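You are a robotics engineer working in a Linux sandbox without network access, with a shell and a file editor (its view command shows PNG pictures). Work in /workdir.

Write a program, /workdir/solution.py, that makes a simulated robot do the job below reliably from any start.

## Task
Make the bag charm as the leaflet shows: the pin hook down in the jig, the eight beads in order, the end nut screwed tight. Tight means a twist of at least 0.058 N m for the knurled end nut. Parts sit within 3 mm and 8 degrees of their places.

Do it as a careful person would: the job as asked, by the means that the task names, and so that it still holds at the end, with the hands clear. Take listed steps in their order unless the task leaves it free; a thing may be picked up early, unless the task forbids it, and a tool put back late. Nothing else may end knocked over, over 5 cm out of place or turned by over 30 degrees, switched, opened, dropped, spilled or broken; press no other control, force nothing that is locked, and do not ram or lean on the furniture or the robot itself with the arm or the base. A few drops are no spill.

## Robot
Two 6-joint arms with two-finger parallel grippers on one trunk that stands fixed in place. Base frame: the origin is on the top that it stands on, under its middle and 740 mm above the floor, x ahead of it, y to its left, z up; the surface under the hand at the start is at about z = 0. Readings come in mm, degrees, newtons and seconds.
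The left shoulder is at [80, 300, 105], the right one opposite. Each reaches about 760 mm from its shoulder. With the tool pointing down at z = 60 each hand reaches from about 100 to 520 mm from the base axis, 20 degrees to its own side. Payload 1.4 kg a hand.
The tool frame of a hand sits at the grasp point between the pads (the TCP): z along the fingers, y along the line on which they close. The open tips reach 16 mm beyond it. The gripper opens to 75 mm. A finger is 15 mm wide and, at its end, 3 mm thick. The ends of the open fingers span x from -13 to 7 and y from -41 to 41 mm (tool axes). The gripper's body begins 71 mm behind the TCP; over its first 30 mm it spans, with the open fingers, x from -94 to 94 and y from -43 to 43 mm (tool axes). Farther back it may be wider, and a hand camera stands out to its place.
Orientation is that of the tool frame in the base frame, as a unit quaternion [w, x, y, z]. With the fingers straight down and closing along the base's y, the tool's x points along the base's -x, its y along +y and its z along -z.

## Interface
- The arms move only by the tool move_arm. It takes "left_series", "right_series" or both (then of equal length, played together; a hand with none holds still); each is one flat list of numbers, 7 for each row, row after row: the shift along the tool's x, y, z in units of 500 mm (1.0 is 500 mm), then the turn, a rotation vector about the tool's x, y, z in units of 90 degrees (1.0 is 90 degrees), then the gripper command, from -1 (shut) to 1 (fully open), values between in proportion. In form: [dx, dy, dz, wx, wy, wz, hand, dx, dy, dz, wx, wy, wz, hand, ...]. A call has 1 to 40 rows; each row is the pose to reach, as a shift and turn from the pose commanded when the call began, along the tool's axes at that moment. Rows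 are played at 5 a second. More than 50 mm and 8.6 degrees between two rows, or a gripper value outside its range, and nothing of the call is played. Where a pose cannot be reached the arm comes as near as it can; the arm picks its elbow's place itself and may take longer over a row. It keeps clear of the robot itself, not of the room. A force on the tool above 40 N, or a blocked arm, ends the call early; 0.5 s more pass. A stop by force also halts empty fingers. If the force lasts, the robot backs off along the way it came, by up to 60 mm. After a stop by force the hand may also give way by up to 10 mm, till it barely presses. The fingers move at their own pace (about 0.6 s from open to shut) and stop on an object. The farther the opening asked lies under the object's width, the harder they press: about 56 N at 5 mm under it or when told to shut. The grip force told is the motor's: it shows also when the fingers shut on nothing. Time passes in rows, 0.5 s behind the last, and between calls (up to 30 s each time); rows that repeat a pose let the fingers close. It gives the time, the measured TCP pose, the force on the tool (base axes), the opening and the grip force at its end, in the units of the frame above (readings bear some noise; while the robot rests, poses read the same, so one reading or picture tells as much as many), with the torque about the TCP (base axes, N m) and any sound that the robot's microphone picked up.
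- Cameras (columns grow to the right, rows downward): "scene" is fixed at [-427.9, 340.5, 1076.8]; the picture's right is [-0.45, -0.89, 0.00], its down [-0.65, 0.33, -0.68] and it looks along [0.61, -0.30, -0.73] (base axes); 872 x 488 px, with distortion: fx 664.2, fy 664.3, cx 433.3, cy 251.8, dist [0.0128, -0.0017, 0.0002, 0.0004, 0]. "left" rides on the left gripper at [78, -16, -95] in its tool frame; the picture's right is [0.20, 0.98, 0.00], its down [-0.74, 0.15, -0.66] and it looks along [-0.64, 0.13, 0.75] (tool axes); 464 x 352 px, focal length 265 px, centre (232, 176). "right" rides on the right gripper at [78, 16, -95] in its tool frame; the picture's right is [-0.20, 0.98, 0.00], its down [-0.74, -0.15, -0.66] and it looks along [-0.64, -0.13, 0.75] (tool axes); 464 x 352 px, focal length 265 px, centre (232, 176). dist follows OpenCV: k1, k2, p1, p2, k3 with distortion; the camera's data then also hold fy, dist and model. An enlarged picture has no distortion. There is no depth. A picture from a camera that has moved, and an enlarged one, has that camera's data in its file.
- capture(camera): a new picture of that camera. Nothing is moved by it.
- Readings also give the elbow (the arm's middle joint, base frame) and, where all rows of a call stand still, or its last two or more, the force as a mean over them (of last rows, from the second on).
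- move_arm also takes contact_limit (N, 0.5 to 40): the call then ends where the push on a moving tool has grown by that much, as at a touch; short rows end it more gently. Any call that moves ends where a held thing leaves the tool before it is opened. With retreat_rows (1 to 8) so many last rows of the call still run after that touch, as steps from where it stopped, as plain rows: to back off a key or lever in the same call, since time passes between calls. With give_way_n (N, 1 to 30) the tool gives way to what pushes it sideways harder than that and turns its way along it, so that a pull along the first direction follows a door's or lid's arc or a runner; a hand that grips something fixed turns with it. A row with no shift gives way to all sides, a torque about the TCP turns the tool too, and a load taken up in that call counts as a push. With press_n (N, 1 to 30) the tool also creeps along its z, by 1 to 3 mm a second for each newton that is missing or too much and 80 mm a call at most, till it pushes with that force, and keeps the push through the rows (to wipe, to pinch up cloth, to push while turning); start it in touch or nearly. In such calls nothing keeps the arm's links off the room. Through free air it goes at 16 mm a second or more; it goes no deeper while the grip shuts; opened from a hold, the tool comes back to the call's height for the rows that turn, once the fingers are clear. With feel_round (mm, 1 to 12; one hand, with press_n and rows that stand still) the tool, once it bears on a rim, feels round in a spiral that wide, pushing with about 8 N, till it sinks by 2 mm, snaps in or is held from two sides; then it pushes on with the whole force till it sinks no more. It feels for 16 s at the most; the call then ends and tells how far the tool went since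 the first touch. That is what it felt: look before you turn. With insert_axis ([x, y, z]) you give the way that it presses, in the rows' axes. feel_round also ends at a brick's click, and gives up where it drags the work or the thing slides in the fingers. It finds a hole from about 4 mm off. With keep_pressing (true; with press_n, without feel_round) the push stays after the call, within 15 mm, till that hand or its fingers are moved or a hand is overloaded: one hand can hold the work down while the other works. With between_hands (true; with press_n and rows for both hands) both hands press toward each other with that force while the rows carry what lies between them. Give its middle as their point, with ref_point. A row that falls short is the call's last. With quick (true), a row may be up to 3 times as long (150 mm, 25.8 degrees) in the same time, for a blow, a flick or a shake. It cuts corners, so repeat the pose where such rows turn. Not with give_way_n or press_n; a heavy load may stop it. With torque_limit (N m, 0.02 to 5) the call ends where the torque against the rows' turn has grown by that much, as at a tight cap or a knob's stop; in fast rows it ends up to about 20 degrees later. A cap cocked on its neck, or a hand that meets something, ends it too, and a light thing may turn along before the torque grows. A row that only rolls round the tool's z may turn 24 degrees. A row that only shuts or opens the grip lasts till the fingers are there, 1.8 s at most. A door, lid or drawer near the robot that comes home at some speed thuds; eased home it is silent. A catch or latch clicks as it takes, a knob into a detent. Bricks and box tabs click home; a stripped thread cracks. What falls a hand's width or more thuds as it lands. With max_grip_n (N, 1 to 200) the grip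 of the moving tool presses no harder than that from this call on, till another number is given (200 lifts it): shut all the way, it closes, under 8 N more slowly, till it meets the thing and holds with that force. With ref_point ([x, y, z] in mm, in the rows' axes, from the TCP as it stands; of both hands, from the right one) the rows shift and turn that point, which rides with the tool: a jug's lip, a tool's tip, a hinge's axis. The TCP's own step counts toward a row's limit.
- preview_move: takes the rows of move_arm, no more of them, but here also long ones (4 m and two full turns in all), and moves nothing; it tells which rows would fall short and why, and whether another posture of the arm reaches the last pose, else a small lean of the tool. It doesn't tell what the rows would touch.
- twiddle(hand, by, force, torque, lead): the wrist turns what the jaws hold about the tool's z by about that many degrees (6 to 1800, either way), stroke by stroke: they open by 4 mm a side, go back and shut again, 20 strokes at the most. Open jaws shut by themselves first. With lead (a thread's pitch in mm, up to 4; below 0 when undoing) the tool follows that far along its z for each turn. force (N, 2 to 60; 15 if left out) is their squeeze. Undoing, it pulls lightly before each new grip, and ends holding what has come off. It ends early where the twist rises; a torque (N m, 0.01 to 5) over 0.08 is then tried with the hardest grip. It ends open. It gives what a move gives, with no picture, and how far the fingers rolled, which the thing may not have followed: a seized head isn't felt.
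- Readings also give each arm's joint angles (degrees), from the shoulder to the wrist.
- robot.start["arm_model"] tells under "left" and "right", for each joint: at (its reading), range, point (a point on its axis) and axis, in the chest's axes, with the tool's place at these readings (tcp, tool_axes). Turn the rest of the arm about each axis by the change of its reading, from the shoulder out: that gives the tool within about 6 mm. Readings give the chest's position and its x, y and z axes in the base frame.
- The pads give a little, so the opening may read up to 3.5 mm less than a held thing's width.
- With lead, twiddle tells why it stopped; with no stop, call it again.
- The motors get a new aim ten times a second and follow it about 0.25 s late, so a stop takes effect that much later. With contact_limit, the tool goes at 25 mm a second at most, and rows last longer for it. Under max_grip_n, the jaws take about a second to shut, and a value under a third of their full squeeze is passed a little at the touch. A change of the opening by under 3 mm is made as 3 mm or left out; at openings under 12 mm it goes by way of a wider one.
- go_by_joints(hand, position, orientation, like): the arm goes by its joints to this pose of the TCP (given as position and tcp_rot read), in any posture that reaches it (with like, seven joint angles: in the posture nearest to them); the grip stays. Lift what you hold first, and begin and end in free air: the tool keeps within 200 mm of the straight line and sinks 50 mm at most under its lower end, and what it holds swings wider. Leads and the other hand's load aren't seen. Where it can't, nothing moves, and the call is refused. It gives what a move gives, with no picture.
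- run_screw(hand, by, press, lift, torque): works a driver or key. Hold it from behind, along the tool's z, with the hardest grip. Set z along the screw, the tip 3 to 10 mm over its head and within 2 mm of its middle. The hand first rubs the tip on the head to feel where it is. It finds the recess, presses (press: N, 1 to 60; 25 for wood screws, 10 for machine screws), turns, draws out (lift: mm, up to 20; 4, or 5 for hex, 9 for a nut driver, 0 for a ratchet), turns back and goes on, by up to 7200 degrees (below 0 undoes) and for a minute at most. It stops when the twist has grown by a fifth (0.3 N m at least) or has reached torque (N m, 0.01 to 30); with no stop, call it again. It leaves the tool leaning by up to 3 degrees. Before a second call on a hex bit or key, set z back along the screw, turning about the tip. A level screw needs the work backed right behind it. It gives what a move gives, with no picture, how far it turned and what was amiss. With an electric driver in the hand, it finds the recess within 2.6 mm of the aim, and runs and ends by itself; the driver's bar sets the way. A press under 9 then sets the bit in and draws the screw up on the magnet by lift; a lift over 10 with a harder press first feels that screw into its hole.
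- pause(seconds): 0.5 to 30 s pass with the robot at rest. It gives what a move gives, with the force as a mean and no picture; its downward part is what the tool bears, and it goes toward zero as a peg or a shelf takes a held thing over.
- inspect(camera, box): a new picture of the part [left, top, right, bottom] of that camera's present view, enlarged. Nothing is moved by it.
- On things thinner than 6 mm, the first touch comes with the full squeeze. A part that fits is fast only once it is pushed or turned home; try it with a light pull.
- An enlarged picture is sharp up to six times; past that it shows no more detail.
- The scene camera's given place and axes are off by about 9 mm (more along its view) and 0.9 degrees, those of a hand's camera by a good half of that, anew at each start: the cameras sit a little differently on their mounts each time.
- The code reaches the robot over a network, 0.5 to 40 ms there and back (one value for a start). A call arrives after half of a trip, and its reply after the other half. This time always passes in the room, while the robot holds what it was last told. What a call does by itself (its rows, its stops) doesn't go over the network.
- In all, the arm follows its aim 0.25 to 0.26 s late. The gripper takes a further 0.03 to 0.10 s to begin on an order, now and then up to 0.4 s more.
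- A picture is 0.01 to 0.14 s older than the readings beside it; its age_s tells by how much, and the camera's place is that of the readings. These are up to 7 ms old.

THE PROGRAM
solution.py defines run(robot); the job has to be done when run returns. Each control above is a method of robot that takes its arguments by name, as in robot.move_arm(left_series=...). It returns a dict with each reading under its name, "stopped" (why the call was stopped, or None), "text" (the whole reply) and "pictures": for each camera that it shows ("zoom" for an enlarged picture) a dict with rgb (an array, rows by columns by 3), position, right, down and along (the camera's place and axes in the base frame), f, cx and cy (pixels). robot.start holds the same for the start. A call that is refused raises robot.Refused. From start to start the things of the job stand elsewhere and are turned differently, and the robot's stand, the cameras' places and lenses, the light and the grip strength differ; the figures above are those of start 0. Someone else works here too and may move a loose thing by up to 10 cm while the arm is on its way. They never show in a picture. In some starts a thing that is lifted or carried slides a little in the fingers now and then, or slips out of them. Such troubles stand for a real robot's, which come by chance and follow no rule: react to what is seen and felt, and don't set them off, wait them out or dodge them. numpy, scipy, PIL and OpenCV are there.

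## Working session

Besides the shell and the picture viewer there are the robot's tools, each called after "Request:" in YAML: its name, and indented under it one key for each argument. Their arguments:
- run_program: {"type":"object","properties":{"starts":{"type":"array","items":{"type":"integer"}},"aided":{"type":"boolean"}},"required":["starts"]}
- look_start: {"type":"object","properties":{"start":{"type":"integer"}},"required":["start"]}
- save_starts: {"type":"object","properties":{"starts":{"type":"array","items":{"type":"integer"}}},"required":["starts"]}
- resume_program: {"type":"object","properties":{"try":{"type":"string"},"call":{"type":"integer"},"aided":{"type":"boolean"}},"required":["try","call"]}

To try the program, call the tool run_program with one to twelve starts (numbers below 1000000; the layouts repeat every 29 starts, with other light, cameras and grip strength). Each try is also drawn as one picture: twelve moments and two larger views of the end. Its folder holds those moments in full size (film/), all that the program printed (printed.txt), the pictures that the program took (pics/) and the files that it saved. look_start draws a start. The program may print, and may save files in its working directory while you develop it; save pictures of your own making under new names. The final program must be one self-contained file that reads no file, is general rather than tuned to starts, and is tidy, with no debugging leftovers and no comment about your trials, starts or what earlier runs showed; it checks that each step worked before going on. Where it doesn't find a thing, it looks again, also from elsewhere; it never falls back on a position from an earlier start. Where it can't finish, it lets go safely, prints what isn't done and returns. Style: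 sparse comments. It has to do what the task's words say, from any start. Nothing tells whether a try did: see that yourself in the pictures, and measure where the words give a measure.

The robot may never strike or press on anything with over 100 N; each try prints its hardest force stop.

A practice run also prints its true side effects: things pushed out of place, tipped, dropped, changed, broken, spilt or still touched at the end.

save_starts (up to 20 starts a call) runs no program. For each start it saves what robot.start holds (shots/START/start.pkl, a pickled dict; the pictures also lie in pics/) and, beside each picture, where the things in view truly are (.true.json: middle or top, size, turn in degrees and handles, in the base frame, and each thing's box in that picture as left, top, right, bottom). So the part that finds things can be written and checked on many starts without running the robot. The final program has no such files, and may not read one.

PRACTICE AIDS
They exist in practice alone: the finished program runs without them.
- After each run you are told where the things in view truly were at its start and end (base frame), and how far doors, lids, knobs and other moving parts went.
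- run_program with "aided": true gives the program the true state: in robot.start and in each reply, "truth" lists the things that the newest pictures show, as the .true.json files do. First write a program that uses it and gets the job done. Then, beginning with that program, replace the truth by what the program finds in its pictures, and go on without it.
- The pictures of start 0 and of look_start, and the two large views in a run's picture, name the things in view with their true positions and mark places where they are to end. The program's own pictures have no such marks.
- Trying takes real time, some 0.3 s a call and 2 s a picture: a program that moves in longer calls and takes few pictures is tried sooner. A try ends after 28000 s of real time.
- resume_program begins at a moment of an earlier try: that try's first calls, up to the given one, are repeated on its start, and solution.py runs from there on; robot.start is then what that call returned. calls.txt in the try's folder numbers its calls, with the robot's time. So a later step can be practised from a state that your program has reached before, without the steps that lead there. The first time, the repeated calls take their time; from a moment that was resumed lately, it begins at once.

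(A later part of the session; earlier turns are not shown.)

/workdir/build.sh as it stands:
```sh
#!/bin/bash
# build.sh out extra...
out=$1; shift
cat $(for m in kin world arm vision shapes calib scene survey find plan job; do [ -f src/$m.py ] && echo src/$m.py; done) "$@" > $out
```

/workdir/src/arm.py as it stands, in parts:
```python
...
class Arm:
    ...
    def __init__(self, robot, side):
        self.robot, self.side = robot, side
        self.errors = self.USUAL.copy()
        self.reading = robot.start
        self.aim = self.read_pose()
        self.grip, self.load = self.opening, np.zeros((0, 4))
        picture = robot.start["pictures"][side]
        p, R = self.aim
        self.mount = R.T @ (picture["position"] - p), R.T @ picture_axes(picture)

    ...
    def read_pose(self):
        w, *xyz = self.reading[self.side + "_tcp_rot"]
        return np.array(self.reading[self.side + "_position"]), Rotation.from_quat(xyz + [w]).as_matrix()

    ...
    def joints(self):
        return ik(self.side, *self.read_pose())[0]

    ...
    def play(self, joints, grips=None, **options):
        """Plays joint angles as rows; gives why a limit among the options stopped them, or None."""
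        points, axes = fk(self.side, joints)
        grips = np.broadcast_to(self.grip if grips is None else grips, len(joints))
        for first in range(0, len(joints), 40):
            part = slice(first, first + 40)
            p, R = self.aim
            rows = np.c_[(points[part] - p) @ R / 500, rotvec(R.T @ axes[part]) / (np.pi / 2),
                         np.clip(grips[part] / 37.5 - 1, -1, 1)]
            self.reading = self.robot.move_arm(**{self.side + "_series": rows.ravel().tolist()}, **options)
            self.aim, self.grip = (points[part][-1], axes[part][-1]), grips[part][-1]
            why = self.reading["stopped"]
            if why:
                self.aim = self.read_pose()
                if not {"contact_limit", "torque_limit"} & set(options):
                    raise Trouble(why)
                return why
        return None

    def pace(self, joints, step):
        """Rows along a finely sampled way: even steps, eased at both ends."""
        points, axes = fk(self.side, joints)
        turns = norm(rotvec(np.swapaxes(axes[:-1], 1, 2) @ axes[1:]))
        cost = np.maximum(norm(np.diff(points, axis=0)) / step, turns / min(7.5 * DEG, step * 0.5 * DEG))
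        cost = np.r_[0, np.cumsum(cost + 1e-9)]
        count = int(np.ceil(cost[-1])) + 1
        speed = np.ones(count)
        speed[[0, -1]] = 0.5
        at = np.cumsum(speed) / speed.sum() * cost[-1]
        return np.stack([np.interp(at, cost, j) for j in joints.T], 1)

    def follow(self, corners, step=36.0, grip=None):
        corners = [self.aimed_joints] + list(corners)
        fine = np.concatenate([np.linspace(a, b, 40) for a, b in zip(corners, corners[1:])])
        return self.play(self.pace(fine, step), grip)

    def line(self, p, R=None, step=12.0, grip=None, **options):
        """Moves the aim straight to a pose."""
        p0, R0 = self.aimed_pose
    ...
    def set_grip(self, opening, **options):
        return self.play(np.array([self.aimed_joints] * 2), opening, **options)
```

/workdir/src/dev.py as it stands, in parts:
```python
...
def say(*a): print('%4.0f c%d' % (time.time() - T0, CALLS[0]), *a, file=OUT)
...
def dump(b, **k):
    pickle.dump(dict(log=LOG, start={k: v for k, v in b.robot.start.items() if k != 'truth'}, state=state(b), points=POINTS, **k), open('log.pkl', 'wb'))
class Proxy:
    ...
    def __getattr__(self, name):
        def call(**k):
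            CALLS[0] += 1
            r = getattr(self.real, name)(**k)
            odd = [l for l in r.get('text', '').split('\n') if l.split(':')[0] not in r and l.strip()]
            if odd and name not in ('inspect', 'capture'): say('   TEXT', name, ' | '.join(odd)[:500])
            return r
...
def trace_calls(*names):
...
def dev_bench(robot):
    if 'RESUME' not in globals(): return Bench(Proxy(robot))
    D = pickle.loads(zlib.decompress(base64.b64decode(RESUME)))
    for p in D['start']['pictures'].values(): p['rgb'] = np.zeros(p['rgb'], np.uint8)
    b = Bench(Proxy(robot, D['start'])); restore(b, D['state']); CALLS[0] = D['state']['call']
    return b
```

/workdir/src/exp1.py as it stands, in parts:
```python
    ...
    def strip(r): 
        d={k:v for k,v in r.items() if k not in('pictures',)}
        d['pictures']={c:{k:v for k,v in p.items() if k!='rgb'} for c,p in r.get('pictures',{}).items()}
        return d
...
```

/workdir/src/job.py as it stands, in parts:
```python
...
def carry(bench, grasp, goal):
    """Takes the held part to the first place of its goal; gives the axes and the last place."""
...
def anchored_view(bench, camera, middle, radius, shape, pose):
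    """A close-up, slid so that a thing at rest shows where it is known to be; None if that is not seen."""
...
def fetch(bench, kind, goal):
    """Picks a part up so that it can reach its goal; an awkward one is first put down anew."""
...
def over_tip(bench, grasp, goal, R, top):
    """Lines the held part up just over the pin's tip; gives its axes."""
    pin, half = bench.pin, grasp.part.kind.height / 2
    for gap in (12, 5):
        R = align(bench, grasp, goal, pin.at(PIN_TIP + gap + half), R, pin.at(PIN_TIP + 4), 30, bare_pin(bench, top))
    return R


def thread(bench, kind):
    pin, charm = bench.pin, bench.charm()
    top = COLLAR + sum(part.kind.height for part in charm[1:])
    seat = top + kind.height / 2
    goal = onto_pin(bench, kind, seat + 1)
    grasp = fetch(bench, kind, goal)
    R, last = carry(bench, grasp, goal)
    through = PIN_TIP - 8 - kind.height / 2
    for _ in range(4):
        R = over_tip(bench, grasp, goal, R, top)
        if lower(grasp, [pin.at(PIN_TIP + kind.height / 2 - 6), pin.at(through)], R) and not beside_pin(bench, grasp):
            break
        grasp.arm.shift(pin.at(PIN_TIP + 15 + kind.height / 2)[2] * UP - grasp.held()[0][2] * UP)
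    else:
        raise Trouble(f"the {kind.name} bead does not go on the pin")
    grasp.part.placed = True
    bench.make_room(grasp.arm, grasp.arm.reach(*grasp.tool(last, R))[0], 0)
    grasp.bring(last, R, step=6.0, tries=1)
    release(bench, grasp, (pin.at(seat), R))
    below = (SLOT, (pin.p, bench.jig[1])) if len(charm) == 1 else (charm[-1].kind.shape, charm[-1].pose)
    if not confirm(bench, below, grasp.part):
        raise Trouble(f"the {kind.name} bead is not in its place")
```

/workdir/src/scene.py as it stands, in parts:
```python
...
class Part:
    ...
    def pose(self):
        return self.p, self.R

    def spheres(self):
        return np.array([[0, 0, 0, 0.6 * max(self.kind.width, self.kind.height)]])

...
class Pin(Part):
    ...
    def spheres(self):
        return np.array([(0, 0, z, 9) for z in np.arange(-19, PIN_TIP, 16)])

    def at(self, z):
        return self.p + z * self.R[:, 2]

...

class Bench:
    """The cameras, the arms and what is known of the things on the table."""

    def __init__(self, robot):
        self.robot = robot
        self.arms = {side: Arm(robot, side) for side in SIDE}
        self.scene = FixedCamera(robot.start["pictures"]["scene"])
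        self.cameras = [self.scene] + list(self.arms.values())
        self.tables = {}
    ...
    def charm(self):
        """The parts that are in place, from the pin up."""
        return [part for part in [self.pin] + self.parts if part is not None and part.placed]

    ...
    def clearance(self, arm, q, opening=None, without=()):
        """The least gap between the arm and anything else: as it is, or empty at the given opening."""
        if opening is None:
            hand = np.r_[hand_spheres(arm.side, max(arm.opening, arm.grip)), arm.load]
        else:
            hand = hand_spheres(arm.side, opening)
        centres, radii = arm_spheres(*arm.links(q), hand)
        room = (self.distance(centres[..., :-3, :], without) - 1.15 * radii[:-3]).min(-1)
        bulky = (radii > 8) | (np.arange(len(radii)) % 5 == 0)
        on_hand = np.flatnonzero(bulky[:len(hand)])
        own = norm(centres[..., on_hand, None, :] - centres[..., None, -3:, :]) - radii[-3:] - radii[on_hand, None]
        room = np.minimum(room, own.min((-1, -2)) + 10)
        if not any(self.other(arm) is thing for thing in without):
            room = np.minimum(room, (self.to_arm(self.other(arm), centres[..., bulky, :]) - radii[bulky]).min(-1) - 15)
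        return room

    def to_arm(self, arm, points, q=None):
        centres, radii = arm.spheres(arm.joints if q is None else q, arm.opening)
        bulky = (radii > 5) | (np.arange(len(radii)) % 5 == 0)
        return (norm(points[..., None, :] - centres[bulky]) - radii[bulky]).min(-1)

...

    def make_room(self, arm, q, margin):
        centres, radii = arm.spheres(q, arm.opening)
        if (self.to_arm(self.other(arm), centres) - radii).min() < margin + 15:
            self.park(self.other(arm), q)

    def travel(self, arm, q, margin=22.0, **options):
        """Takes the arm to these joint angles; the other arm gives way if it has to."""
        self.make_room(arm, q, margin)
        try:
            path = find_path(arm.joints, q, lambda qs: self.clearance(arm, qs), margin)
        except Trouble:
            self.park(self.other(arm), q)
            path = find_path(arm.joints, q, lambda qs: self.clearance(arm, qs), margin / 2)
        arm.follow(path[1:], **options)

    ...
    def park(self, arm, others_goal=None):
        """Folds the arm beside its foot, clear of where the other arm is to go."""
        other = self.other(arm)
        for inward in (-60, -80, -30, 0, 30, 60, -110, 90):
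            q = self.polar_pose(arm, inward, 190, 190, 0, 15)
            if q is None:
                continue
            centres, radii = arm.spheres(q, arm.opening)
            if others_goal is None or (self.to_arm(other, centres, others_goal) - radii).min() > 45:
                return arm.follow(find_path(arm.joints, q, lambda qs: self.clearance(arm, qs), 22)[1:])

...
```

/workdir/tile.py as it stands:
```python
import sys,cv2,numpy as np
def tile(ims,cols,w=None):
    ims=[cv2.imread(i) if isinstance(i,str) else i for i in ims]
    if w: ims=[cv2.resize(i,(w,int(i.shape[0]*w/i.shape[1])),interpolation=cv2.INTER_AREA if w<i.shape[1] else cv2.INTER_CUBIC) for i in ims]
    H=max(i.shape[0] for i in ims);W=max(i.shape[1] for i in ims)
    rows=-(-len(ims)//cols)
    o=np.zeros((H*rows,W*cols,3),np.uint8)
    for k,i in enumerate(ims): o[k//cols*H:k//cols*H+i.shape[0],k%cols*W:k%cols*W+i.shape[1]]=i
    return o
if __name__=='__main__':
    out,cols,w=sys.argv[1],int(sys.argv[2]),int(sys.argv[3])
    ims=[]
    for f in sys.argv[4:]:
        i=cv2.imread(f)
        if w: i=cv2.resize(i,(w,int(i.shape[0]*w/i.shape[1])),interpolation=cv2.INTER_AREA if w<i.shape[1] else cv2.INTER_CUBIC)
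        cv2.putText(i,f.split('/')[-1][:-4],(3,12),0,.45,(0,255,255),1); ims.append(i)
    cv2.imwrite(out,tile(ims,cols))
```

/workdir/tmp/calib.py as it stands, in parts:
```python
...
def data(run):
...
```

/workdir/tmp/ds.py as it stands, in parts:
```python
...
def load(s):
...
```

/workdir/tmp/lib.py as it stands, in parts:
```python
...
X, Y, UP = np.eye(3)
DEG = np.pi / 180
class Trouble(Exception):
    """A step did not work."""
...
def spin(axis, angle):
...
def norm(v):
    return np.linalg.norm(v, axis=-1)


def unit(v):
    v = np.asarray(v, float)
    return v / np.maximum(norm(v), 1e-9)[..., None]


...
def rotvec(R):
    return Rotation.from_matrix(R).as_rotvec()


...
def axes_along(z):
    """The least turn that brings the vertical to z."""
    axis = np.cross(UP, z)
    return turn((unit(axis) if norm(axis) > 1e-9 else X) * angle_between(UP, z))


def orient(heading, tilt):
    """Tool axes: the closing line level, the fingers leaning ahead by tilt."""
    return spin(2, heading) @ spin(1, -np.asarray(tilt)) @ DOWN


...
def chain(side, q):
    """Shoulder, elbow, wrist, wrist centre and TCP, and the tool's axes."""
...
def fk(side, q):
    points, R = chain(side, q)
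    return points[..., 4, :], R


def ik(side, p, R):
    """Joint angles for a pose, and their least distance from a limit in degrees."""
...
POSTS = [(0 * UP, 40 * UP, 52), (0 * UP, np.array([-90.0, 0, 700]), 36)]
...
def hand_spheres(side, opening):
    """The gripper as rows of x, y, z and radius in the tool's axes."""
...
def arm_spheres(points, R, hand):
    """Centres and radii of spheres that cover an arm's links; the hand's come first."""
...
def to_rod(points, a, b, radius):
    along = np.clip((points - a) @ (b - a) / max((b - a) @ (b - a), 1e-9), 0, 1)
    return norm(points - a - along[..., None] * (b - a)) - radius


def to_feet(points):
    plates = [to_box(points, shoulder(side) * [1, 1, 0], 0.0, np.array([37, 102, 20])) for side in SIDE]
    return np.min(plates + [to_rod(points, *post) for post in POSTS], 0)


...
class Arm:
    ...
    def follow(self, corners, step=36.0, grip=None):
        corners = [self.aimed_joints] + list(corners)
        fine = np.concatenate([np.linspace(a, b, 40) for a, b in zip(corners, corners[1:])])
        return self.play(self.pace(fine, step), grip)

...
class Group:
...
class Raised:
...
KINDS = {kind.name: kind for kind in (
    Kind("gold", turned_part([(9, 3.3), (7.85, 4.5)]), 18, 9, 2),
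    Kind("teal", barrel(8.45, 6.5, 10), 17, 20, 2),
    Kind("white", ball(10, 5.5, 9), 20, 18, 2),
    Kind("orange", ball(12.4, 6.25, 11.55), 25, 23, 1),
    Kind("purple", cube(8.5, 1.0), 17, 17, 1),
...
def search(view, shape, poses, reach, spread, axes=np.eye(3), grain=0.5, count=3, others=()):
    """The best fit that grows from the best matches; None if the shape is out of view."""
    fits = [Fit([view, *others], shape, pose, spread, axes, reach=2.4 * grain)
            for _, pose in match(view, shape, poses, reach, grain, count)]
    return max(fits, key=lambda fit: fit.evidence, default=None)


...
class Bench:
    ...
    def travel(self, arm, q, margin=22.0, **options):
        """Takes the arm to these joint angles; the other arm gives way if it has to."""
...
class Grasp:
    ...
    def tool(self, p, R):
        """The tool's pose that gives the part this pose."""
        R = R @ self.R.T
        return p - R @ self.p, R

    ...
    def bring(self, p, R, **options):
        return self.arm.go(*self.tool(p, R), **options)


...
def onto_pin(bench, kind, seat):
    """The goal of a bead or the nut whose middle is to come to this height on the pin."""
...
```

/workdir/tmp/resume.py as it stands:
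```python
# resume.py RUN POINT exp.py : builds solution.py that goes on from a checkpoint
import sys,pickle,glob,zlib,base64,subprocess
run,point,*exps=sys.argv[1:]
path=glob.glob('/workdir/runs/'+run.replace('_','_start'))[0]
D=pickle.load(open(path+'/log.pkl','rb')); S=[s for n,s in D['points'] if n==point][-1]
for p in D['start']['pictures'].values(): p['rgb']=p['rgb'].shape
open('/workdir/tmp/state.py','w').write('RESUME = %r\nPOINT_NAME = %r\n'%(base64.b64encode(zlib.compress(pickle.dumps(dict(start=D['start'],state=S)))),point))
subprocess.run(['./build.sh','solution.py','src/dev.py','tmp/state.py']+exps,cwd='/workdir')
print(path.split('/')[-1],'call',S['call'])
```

```bash
cd /workdir && export OMP_NUM_THREADS=1 OPENBLAS_NUM_THREADS=1 && cat > src/exp7.py <<'E'

def run(robot):
    b=dev_bench(robot); a=b.arms['right']; a.reading=robot.start
    def rows(q):
        pts,ax=fk('right',q); p,R=a.aim
        return np.c_[(pts-p)@R/500,rotvec(R.T@ax)/(np.pi/2),np.zeros(len(q))].ravel().tolist()
    try:
        q1=np.array([112.49,-13.2,129.3,62.51,28.68,92.69])*DEG; q2=np.array([107.21,-12.12,135.65,48.49,29.1,86.51])*DEG
        r=robot.preview_move(right_series=rows(np.array([q1,q2]))); say(r)
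        b.travel(a,q1); say(a.reading['text'])
        r=robot.preview_move(right_series=rows(np.array([q2]))); say(r)
        a.follow([q2],step=12); say(a.reading['text']); say(list(a.reading))
        a.follow([q1],step=12); say(a.reading['text'])
        l=b.arms['left']; l.reading=a.reading
        b.travel(l,np.array([-69.86,-16.73,110.58,78.64,-3.16,-13.74])*DEG); say(l.reading['text'])
    except Exception as e: say(traceback.format_exc())
E
python tmp/resume.py 013_9 bead5 src/exp7.py
```

```text
013_start9 call 395
```

Request:
resume_program:
  try: "013_start9"
  call: 395

```text
start 9: the program ran to its end; ended at 479 s after 6 calls; force stops 0; side effects: none; picture: runs/015_start9/film.png
truly, at the start (base frame, mm): charm pin middle [311.0, -188.0, 22.0], turned 1.0 degrees; gold disc bead middle [87.0, 99.0, 5.0], turned -65.0 degrees; teal barrel bead middle [58.0, -86.0, 10.0], turned 142.0 degrees; white round bead middle [115.0, 48.0, 9.0], turned -47.0 degrees; large orange bead middle [270.0, 20.0, 12.0], turned 149.0 degrees; white round bead middle [116.0, -19.0, 9.0], turned 162.0 degrees; purple cube bead middle [218.0, 317.0, 9.0], turned -23.0 degrees; teal barrel bead middle [419.0, 2.0, 10.0], turned -167.0 degrees; gold disc bead middle [413.0, -77.0, 5.0], turned -166.0 degrees; knurled end nut middle [238.0, -57.0, 8.0], turned 41.0 degrees; pin rest middle [312.0, -191.0, 13.0], turned -89.0 degrees; green cube bead middle [235.0, 245.0, 19.0], turned -90.0 degrees; pink round bead middle [235.0, -190.0, 19.0], turned -90.0 degrees; bead board middle [205.0, 190.0, 8.0], turned -90.0 degrees; bead board middle [205.0, -190.0, 8.0], turned -90.0 degrees; sealed bead jar middle [630.0, 390.0, 40.0], turned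 -81.0 degrees
truly, at the end (base frame, mm): charm pin middle [180.0, 0.0, 93.0], turned 90.0 degrees; gold disc bead middle [181.0, 0.0, 41.0], turned -153.0 degrees; teal barrel bead middle [58.0, -86.0, 10.0], turned 142.0 degrees; white round bead middle [180.0, 0.0, 75.0], turned -81.0 degrees; large orange bead middle [180.0, 0.0, 95.0], turned 106.0 degrees; white round bead middle [180.0, 0.0, 116.0], turned -167.0 degrees; purple cube bead middle [180.0, 0.0, 133.0], turned -176.0 degrees; teal barrel bead middle [180.0, 0.0, 56.0], turned -179.0 degrees; gold disc bead middle [413.0, -77.0, 5.0], turned -166.0 degrees; knurled end nut middle [238.0, -57.0, 8.0], turned 41.0 degrees; black barrel bead middle [175.0, 190.0, 20.0], turned -90.0 degrees; bead board middle [205.0, 190.0, 8.0], turned -90.0 degrees; bead board middle [205.0, -190.0, 8.0], turned -90.0 degrees; pink round bead middle [235.0, -190.0, 19.0], turned -90.0 degrees; pin rest middle [312.0, -191.0, 13.0], turned -89.0 degrees
```

```bash
cd /workdir && grep -v "^left_\|^chest\|^right_\(elb\|tcp\|tor\|ope\|fing\|for\)" runs/015_start9/out.txt | cut -c1-700
```

```text
   0 c395 {'stopped': None, 'text': "right hand would fall short: row 1, 2 (row 1: the arm would meet the robot's body; short by 27.0 mm and 5.0 degrees; no clear posture reaches the last pose from here)", 'right hand would fall short': "row 1, 2 (row 1: the arm would meet the robot's body; short by 27.0 mm and 5.0 degrees; no clear posture reaches the last pose from here)", 'pictures': {}}
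   2 c396    STRAYED right 14.8 mm 3.4 deg rows 16 [113.1  -13.1  129.49  65.72  27.7   93.2 ] [112.49 -13.2  129.3   62.51  28.68  92.69]
   2 c396 time: 474.5
right_position: [16.9, -101.1, 65.4]
right_joint angles: [113.2, -13.1, 0.0, 129.5, 65.7, 117.8, 93.3]
right hand out of reach, approached as far as the arm can: row 16 (row 16: the arm would meet the robot's body; short by 15.0 mm and 3.0 degrees)
right joints allow a turn about the tool's z of: [20.0, 0.0]
   3 c396 {'stopped': None, 'text': "right hand would fall short: row 1 (row 1: the arm would meet the robot's body; short by 38.0 mm and 4.0 degrees; no clear posture reaches the last pose from here)", 'right hand would fall short': "row 1 (row 1: the arm would meet the robot's body; short by 38.0 mm and 4.0 degrees; no clear posture reaches the last pose from here)", 'pictures': {}}
   3 c397    STRAYED right 47.0 mm 7.1 deg rows 5 [113.08 -13.09 129.48  65.75  27.67  93.33] [107.21 -12.12 135.65  48.49  29.1   86.51]
   3 c397 time: 475.2
right_position: [16.9, -101.1, 65.4]
right_joint angles: [113.2, -13.1, 0.0, 129.5, 65.7, 117.8, 93.3]
right hand out of reach, approached as far as the arm can: row 1 (row 1: the arm would meet the robot's body; short by 5.0 mm and 0.0 degrees)
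right joints allow a turn about the tool's z of: [20.0, 0.0]
   3 c397 ['stopped', 'text', 'time', 'left_position', 'left_tcp_rot', 'left_force', 'left_torque', 'left_opening', 'left_finger_force', 'left_joint angles', 'left_elbow', 'right_position', 'right_tcp_rot', 'right_force', 'right_torque', 'right_opening', 'right_finger_force', 'right_joint angles', 'right_elbow', 'right hand out of reach, approached as far as the arm can', "right joints allow a turn about the tool's z of", 'chest position', 'chest axes', 'pictures']
   4 c398    STRAYED right 45.5 mm 7.2 deg rows 5 [118.32 -12.01 121.78  78.63  26.34  98.92] [112.49 -13.2  129.3   62.51  28.68  92.69]
   4 c398 time: 476.7
right_position: [1.8, -118.6, 96.1]
right_joint angles: [118.3, -12.0, 0.0, 121.8, 78.6, 116.4, 98.9]
right joints allow a turn about the tool's z of: [10.0, 0.0]
   5 c399 time: 478.9
right_position: [1.8, -118.5, 96.2]
right_joint angles: [118.3, -12.0, 0.0, 121.8, 78.6, 116.4, 98.9]
left joints allow a turn about the tool's z of: [140.0, -110.0]
```

```bash
cd /workdir && export OMP_NUM_THREADS=1 OPENBLAS_NUM_THREADS=1 && cat > src/exp8.py <<'E'

def run(robot):
    b=dev_bench(robot); R_,L_=b.arms['right'],b.arms['left']; data=[]; rng=np.random.default_rng(1)
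    def ask(a,q):
        p,R=a.aim; pt,ax=fk(a.side,q)
        r=robot.preview_move(**{a.side+'_series':np.r_[(pt-p)@R/500,rotvec(R.T@ax)/(np.pi/2),1].tolist()})
        data.append((a.side,q,b.other(a).joints,b.other(a).opening,r['text']))
    def sph(a,q,op=75): return arm_spheres(*chain(a.side,q),hand_spheres(a.side,op))
    def draw(a,lo,hi,test,n):
        got=0
        while got<n:
            p=rng.uniform(lo,hi); R=orient(rng.uniform(-np.pi,np.pi),rng.uniform(-20,70)*DEG); q,room=ik(a.side,p,R)
            if room>6 and test(a,q): ask(a,q); got+=1
    def mast(a,q): c,r=sph(a,q); return (np.min([to_rod(c,*post) for post in POSTS[:2]],0)-r).min()
    def other(a,q): c,r=sph(a,q); o=b.other(a); c2,r2=sph(o,o.joints,o.opening); return (norm(c[:,None]-c2)-r2-r[:,None]).min()
    def own(a,q):
        c,r=sph(a,q); return min((norm(c[:-10,None]-c[-3:])-r[-3:]-r[:-10,None]).min(),(to_rod(c[:-10],*POSTS[2+(a.side=='right')])-r[:-10]).min())
    try:
        draw(R_,[-100,-250,15],[250,100,260],lambda a,q:-10<mast(a,q)<70 and other(a,q)>120 and own(a,q)>50,350)
        draw(R_,[-100,-550,15],[300,-50,260],lambda a,q:mast(a,q)>80 and other(a,q)>120 and -10<own(a,q)<60,200)
        for p,h,t in (([280,60,210],-45,28),([200,40,110],-70,30),([300,100,130],-20,50)):
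            b.travel(L_,ik('left',np.array(p,float),orient(h*DEG,t*DEG))[0],grip=75)
            draw(R_,[80,-250,60],[450,200,300],lambda a,q:mast(a,q)>80 and -5<other(a,q)<90 and own(a,q)>50,170)
    except Exception as e: say(traceback.format_exc())
    pickle.dump(data,open('data.pkl','wb'))
E
python tmp/resume.py 013_27 survey src/exp8.py
```

```text
013_start27 call 138
```

Request:
resume_program:
  try: "013_start27"
  call: 138

```text
start 27: the program ran to its end; ended at 155 s after 1063 calls; force stops 0; side effects: none; picture: runs/016_start27/film.png
truly, at the start (base frame, mm): charm pin middle [409.0, -98.0, 22.0], turned -8.0 degrees; gold disc bead middle [138.0, -37.0, 5.0], turned 92.0 degrees; teal barrel bead middle [490.0, 158.0, 10.0], turned -73.0 degrees; white round bead middle [109.0, 106.0, 9.0], turned -151.0 degrees; large orange bead middle [484.0, 6.0, 12.0], turned -174.0 degrees; white round bead middle [194.0, -55.0, 9.0], turned 120.0 degrees; purple cube bead middle [355.0, 15.0, 9.0], turned -107.0 degrees; teal barrel bead middle [420.0, 41.0, 10.0], turned -1.0 degrees; gold disc bead middle [198.0, -197.0, 5.0], turned 96.0 degrees; knurled end nut middle [353.0, -38.0, 8.0], turned -115.0 degrees; green cube bead middle [335.0, 245.0, 19.0], turned -90.0 degrees; pink round bead middle [335.0, -190.0, 19.0], turned -90.0 degrees; bead board middle [305.0, 190.0, 8.0], turned -90.0 degrees; bead board middle [305.0, -190.0, 8.0], turned -90.0 degrees; black barrel bead middle [275.0, 190.0, 20.0], turned -90.0 degrees; pin rest middle [409.0, -101.0, 13.0], turned -98.0 degrees
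truly, at the end (base frame, mm): charm pin middle [409.0, -98.0, 22.0], turned -8.0 degrees; gold disc bead middle [138.0, -37.0, 5.0], turned 92.0 degrees; teal barrel bead middle [490.0, 158.0, 10.0], turned -73.0 degrees; white round bead middle [109.0, 106.0, 9.0], turned -151.0 degrees; large orange bead middle [484.0, 6.0, 12.0], turned -174.0 degrees; white round bead middle [194.0, -55.0, 9.0], turned 120.0 degrees; purple cube bead middle [355.0, 15.0, 9.0], turned -107.0 degrees; teal barrel bead middle [420.0, 41.0, 10.0], turned -1.0 degrees; gold disc bead middle [198.0, -197.0, 5.0], turned 96.0 degrees; knurled end nut middle [353.0, -38.0, 8.0], turned -115.0 degrees; black barrel bead middle [275.0, 190.0, 20.0], turned -90.0 degrees; bead board middle [305.0, 190.0, 8.0], turned -90.0 degrees; pin rest middle [409.0, -101.0, 13.0], turned -98.0 degrees; pink round bead middle [335.0, -190.0, 19.0], turned -90.0 degrees; bead board middle [305.0, -190.0, 8.0], turned -90.0 degrees; leaflet middle [662.0, 64.0, 133.0], turned -94.0 degrees
```

```bash
cd /workdir && export OMP_NUM_THREADS=1 OPENBLAS_NUM_THREADS=1 && cut -c1-300 runs/016_start27/out.txt; cat > tmp/t33.py <<'E'
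from ds import *
import re,collections
D=pickle.load(open('/workdir/runs/016_start27/data.pkl','rb'))
print(collections.Counter(re.sub(r'[0-9.]+','#',d[4]) for d in D).most_common(12))
E
cd tmp; python t33.py
```

```text
[('every row is in reach', 510), ('right hand would fall short: row # (row #: joint # at its end (# is at the shoulder); short by # mm and # degrees; another posture of the arm reaches the last pose)', 293), ("right hand would fall short: row # (row #: the arm would meet the robot's body; short by # mm and # degrees; another posture of the arm reaches the last pose)", 65), ('right hand would fall short: row # (row #: the arm would meet the other arm; short by # mm and # degrees; no clear posture reaches the last pose from here; it does with the tool turned by [#, #, #] degrees about the base axes)', 28), ("right hand would fall short: row # (row #: the arm would meet the robot's body; short by # mm and # degrees; no clear posture reaches the last pose from here)", 17), ('right hand would fall short: row # (row #: joint # at its end (# is at the shoulder); short by # mm and # degrees; no clear posture reaches the last pose from here; it does with the tool turned by [#, -#, -#] degrees about the base axes)', 15), ('right hand would fall short: row # (row #: joint # at its end (# is at the shoulder); short by # mm and # degrees; no clear posture reaches the last pose from here; it does with the tool turned by [#, -#, #] degrees about the base axes)', 11), ("right hand would fall short: row # (row #: the arm would meet the robot's body; short by # mm and # degrees; no clear posture reaches the last pose from here; it does with the tool turned by [-#, #, -#] degrees about the base axes)", 11), ('right hand would fall short: row # (row #: joint # at its end (#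 is at the shoulder); short by # mm and # degrees; no clear posture reaches the last pose from here; it does with the tool turned by [#, #, #] degrees about the base axes)', 9), ('right hand would fall short: row # (row #: the arm would meet the other arm; short by # mm and # degrees; no clear posture reaches the last pose from here; it does with the tool turned by [-#, #, #] degrees about the base axes)', 9), ('right hand would fall short: row # (row #: joint # at its end (# is at the shoulder); short by # mm and # degrees; no clear posture reaches the last pose from here)', 8), ('right hand would fall short: row # (row #: the arm would meet the other arm; short by # mm and # degrees; no clear posture reaches the last pose from here; it does with the tool turned by [#, -#, -#] degrees about the base axes)', 7)]
```

```bash
cd /workdir && export OMP_NUM_THREADS=1 OPENBLAS_NUM_THREADS=1 && cat > tmp/t33.py <<'E'
from ds import *
D=pickle.load(open('/workdir/runs/016_start27/data.pkl','rb'))
def sph(side,q,op=75): return arm_spheres(*chain(side,q),hand_spheres(side,op))
nh=len(hand_spheres('right',75))
def part(i):
    if i<48: return 'finger'
    if i<60: return 'body'
    if i<62: return 'motor'
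    if i<nh: return 'cam'
    return ['wrist','wrist','fore0','fore','fore','fore','fore','upper','upper','upper'][i-nh]
rows=[]
for n,(side,q,qo,op,t) in enumerate(D):
    bad='no clear posture' in t
    c,r=sph(side,q)
    if n<350:
        d=np.array([to_rod(c,*post)-r for post in POSTS[:2]]); k,i=np.unravel_index(d.argmin(),d.shape); rows.append(('mast',d.min(),bad,part(i)+'-'+['foot','pole'][k],c[i]))
    elif n<550:
        d=np.c_[norm(c[:-10,None]-c[-3:])-r[-3:]-r[:-10,None],to_rod(c[:-10],*POSTS[3])-r[:-10]]; i,k=np.unravel_index(d.argmin(),d.shape); rows.append(('own',d.min(),bad,part(i)+'-'+['up','up','up','base'][k],c[i]))
    else:
        c2,r2=sph('left',qo,op); d=norm(c[:,None]-c2)-r2-r[:,None]; i,k=np.unravel_index(d.argmin(),d.shape); rows.append(('other',d.min(),bad,part(i)+'-'+part(k),c[i]))
for g in ('mast','own','other'):
    R=[r for r in rows if r[0]==g]
    print(g,' '.join('%d:%d/%d'%(lo,sum(r[2] for r in R if lo<=r[1]<lo+10),sum(1 for r in R if lo<=r[1]<lo+10)) for lo in range(-10,90,10)))
    print('  ',[(r[3],round(r[1]),int(r[4][2])) for r in sorted([r for r in R if r[2]],key=lambda r:-r[1])[:14]])
E
cd tmp; python t33.py
```

```text
mast -10:19/49 0:18/52 10:3/44 20:0/38 30:0/44 40:0/37 50:0/45 60:0/41 70:0/0 80:0/0
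   [('finger-foot', 15, 19), ('body-pole', 14, 149), ('body-pole', 10, 114), ('finger-pole', 10, 212), ('body-pole', 9, 161), ('cam-pole', 9, 138), ('finger-pole', 7, 149), ('finger-pole', 7, 90), ('cam-pole', 6, 175), ('body-pole', 6, 128), ('body-foot', 5, 87), ('body-pole', 5, 251), ('fore-pole', 4, 287), ('finger-pole', 4, 122)]
own -10:22/22 0:14/18 10:13/28 20:6/31 30:1/30 40:2/43 50:0/28 60:0/0 70:0/0 80:0/0
   [('cam-base', 50, 49), ('cam-base', 45, 29), ('finger-base', 34, 54), ('cam-base', 29, 35), ('finger-base', 26, 66), ('cam-base', 26, 140), ('cam-base', 25, 137), ('finger-base', 24, 110), ('motor-base', 22, 172), ('finger-base', 18, 15), ('finger-base', 18, 71), ('finger-base', 17, 77), ('finger-base', 15, 84), ('finger-base', 14, 55)]
other -10:22/33 0:28/64 10:18/55 20:9/59 30:3/43 40:4/51 50:0/54 60:0/46 70:0/52 80:0/53
   [('body-finger', 42, 158), ('motor-finger', 42, 286), ('motor-finger', 41, 225), ('body-finger', 40, 233), ('wrist-finger', 33, 294), ('finger-body', 33, 264), ('body-finger', 30, 220), ('wrist-finger', 28, 281), ('motor-body', 26, 244), ('motor-finger', 26, 245), ('finger-finger', 24, 220), ('wrist-body', 24, 277), ('finger-body', 23, 286), ('body-body', 23, 231)]
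```

```bash
cd /workdir && export OMP_NUM_THREADS=1 OPENBLAS_NUM_THREADS=1 && python - <<'E'
s=open('src/arm.py').read()
old=s[s.index("            why = self.reading[\"stopped\"]"):s.index("    def pace(")]
new='''            why = self.reading["stopped"]
            if why and "limit" in "".join(options) and self.opening > 1:
                self.aim = self.read_pose()
                return why
            if why or (self.strayed(2.5) and any("out of reach" in key for key in self.reading)):
                self.aim = self.read_pose()
                self.refused.append(joints[part][-1])
                raise Trouble(why or "the arm fell short of a pose")
        return None

    def strayed(self, by):
        p, R = self.read_pose()
        return norm(p - self.aim[0]) + 150 * norm(rotvec(R.T @ self.aim[1])) > by

'''
s=s.replace(old,new)
s=s.replace('''        return self.play(self.pace(fine, step), grip)
''','''        self.play(self.pace(fine, step), grip)
        if self.strayed(10):
            self.aim = self.read_pose()
''')
s=s.replace("        self.grip, self.load = self.opening, np.zeros((0, 4))\n","        self.grip, self.load, self.refused = self.opening, np.zeros((0, 4)), []\n")
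open('src/arm.py','w').write(s)

s=open('src/scene.py').read()
old=s[s.index("        bulky = (radii > 8) | (np.arange(len(radii)) % 5 == 0)"):s.index("    def to_arm(")]
new='''        other = None if any(self.other(arm) is thing for thing in without) else self.other(arm)
        if other:
            bulky = (radii > 8) | (np.arange(len(radii)) % 5 == 0)
            room = np.minimum(room, (self.to_arm(other, centres[..., bulky, :]) - radii[bulky]).min(-1) - 15)
        for refused in arm.refused:
            room = np.minimum(room, 8 * (np.abs(q - refused).max(-1) / DEG - 4))
        return np.minimum(room, 4 * leeway(arm, q, other))

'''
s=s.replace(old,new)
s=s.replace('''class Bench:''','''def coarse_spheres(side, q):
    centres, radii = arm_spheres(*chain(side, q), hand_spheres(side, 75))
    keep = (radii > 8) | (np.arange(len(radii)) % 5 == 0)
    return centres[..., keep, :], radii[keep]


def leeway(arm, q, other):
    """How far the arm is from where the robot's own guard, going by the motors' angles, would halt it."""
    centres, radii = coarse_spheres(arm.side, q)
    hand, reach = centres[..., :-10, :], radii[:-10]
    gaps = [to_rod(centres, *post) - radii - 16 for post in POSTS[:2]] + [to_feet(hand) - reach - 16]
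    gaps += [to_rod(hand, *post) - reach - 28 for post in POSTS[2:]]
    gaps.append((norm(hand[..., None, :] - centres[..., None, -3:, :]) - radii[-3:]).min(-1) - reach - 10)
    if other:
        others, sizes = coarse_spheres(other.side, other.joints)
        gaps.append((norm(centres[..., None, :] - others) - sizes).min(-1) - radii - 40)
    return np.concatenate(gaps, -1).min(-1)


class Bench:''')
old=s[s.index("    def make_room("):s.index("    def travel(")]
new='''    def make_room(self, arm, q, margin):
        """Parks the other arm if it is in the way of these joint angles, or of any in a row of them."""
        if (self.clearance(arm, q) < np.minimum(self.clearance(arm, q, without=[self.other(arm)]), margin)).any():
            self.park(self.other(arm), q)

'''
s=s.replace(old,new)
old=s[s.index("            centres, radii = arm.spheres(q, arm.opening)\n            if others_goal"):s.index("                return arm.follow(find_path")]
new='''            centres, radii = arm.spheres(q, arm.opening)
            goals = np.reshape([] if others_goal is None else others_goal, (-1, 6))
            if all((self.to_arm(other, centres, goal) - radii).min() > 65 for goal in goals):
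'''
s=s.replace(old,new)
open('src/scene.py','w').write(s)
s=open('src/job.py').read()
s=s.replace("bench.make_room(grasp.arm, grasp.arm.reach(*grasp.tool(last, R))[0], 0)","bench.make_room(grasp.arm, grasp.arm.reach(*grasp.tool(np.linspace(pin.at(through), last, 4), R))[0], 8)")
open('src/job.py','w').write(s)
s=open('src/dev.py').read()
s=s.replace("odd = [l for l in r.get('text', '').split('\\n') if l.split(':')[0] not in r and l.strip()]","odd = [l for l in r.get('text', '').split('\\n') if l.strip() and not l.startswith(('time', 'left_', 'right_', 'chest', 'left joints', 'right joints'))]")
s=s.replace("CALLS[0] = D['state']['call']\n","CALLS[0] = D['state']['call']\n    for a in b.arms.values():\n        a.reading = robot.start if 'left_position' in robot.start else a.reading\n        if a.strayed(6): a.aim = a.read_pose()\n")
open('src/dev.py','w').write(s)
open('src/exp9.py','w').write('''trace_calls('examine','hole_contrast','plan','take','carry','measure','align')
def swing(bench,grasp,places,R):
    angles=np.arange(-150,151,5)*DEG
    q,room=grasp.arm.reach(*grasp.tool(places[:,None],spin(2,angles)@R))
    good=((room>5)&(bench.clearance(grasp.arm,q,grasp.width+12,[bench.other(grasp.arm)])>1.5)).all(0)
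    lab=ndimage.label(good)[0]; a=angles[lab==lab[30]]
    return a[-1],a[0],q[0,lab==lab[30]]
def gap(b,arm,tag):
    pin=b.pin; ch=b.charm()
    anchor=Group(*[Raised(p.kind.shape,(p.p-pin.p)[2]-137) for p in ch[-2:]]),(pin.at(137),pin.R)
    v=anchored_view(b,arm,pin.at(145),24,*anchor)
    f=v and search(v,KINDS['nut'].shape,[(pin.at(149),pin.R)],8,[3,3,.3,.03,.03,.03],axes_along(unit(pin.at(149)-v.eye)),grain=.3)
    r=arm.reading; s=arm.side
    say(tag,'nut',f and ((f.p-pin.at(137+7.6)).round(2),round(f.score,2),f.R[:,2]),'tcp',arm.pose[0].round(1),'F',r[s+'_force'],'T',r[s+'_torque'],'open',arm.opening,r[s+'_finger_force'])
def run(robot):
    b=dev_bench(robot)
    try:
        kind=KINDS['nut']; pin=b.pin; top=137.; seat=top+7.6
        goal=onto_pin(b,kind,seat); g=fetch(b,kind,goal); arm=g.arm
        R,last=carry(b,g,goal)
        hi,lo,qs=swing(b,g,np.array([pin.at(seat),pin.at(seat+20)]),R); say('swing',hi/DEG,lo/DEG)
        R=spin(2,hi)@R; span=hi-lo
        b.travel(arm,arm.reach(*g.tool(pin.at(175),R))[0],12.)
        R=over_tip(b,g,goal,R,top)
        b.make_room(arm,qs,10)
        for h in (155,153,151,150,149,148,147):
            g.bring(pin.at(h),R,step=2.,tries=1); gap(b,arm,'down %d'%h)
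        def stroke(a,dz=0,grip=None,**k):
            p,T=arm.aimed_pose; n=int(abs(a)/(6*DEG))+2; S=spin(2,np.linspace(0,a,n+1)[1:]); c=p+T@g.p
            return arm.play(arm.reach(c+S@(p-c)+np.linspace(0,dz,n+1)[1:,None]*UP,S@T)[0],grip,**k)
        for n in range(10):
            stroke(-span); gap(b,arm,'turned %d'%n)
            arm.set_grip(24); gap(b,arm,' opened')
            stroke(span); gap(b,arm,' back')
            arm.set_grip(0,max_grip_n=15)
        arm.set_grip(24)
    except Exception as e: say(traceback.format_exc())
    dump(b)
''')
E
python tmp/resume.py 013_27 beads src/exp9.py; grep -n "limit" src/arm.py
```

```text
013_start27 call 489
95:        """Plays joint angles as rows; gives why a limit among the options stopped them, or None."""
106:            if why and "limit" in "".join(options) and self.opening > 1:
```

Request:
resume_program:
  try: "013_start27"
  call: 489

```text
start 27: the program ran to its end; ended at 724 s after 136 calls; force stops 0; side effects: none; picture: runs/017_start27/film.png
truly, at the start (base frame, mm): charm pin middle [409.0, -98.0, 22.0], turned -8.0 degrees; gold disc bead middle [138.0, -37.0, 5.0], turned 92.0 degrees; teal barrel bead middle [490.0, 158.0, 10.0], turned -73.0 degrees; white round bead middle [109.0, 106.0, 9.0], turned -151.0 degrees; large orange bead middle [484.0, 6.0, 12.0], turned -174.0 degrees; white round bead middle [194.0, -55.0, 9.0], turned 120.0 degrees; purple cube bead middle [355.0, 15.0, 9.0], turned -107.0 degrees; teal barrel bead middle [420.0, 41.0, 10.0], turned -1.0 degrees; gold disc bead middle [198.0, -197.0, 5.0], turned 96.0 degrees; knurled end nut middle [353.0, -38.0, 8.0], turned -115.0 degrees; green cube bead middle [335.0, 245.0, 19.0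], turned -90.0 degrees; pink round bead middle [335.0, -190.0, 19.0], turned -90.0 degrees; bead board middle [305.0, 190.0, 8.0], turned -90.0 degrees; bead board middle [305.0, -190.0, 8.0], turned -90.0 degrees; black barrel bead middle [275.0, 190.0, 20.0], turned -90.0 degrees; pin rest middle [409.0, -101.0, 13.0], turned -98.0 degrees
truly, at the end (base frame, mm): gold disc bead middle [280.0, 1.0, 42.0], turned -166.0 degrees; teal barrel bead middle [280.0, 1.0, 56.0], turned -46.0 degrees; white round bead middle [280.0, 1.0, 116.0], turned 166.0 degrees; large orange bead middle [280.0, 1.0, 95.0], turned 163.0 degrees; white round bead middle [280.0, 1.0, 75.0], turned 62.0 degrees; purple cube bead middle [280.0, 1.0, 133.0], turned -95.0 degrees; teal barrel bead middle [280.0, 1.0, 152.0], turned -80.0 degrees; gold disc bead middle [280.0, 1.0, 166.0], turned 63.0 degrees; knurled end nut middle [280.0, 1.0, 180.0], turned -107.0 degrees; pin rest middle [409.0, -101.0, 13.0], turned -98.0 degrees; pink round bead middle [335.0, -190.0, 19.0], turned -90.0 degrees; bead board middle [305.0, -190.0, 8.0], turned -90.0 degrees; black barrel bead middle [275.0, 190.0, 20.0], turned -90.0 degrees; bead board middle [305.0, 190.0, 8.0], turned -90.0 degrees; green cube bead middle [335.0, 245.0, 19.0], turned -90.0 degrees; leaflet middle [662.0, 64.0, 133.0], turned -94.0 degrees
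```

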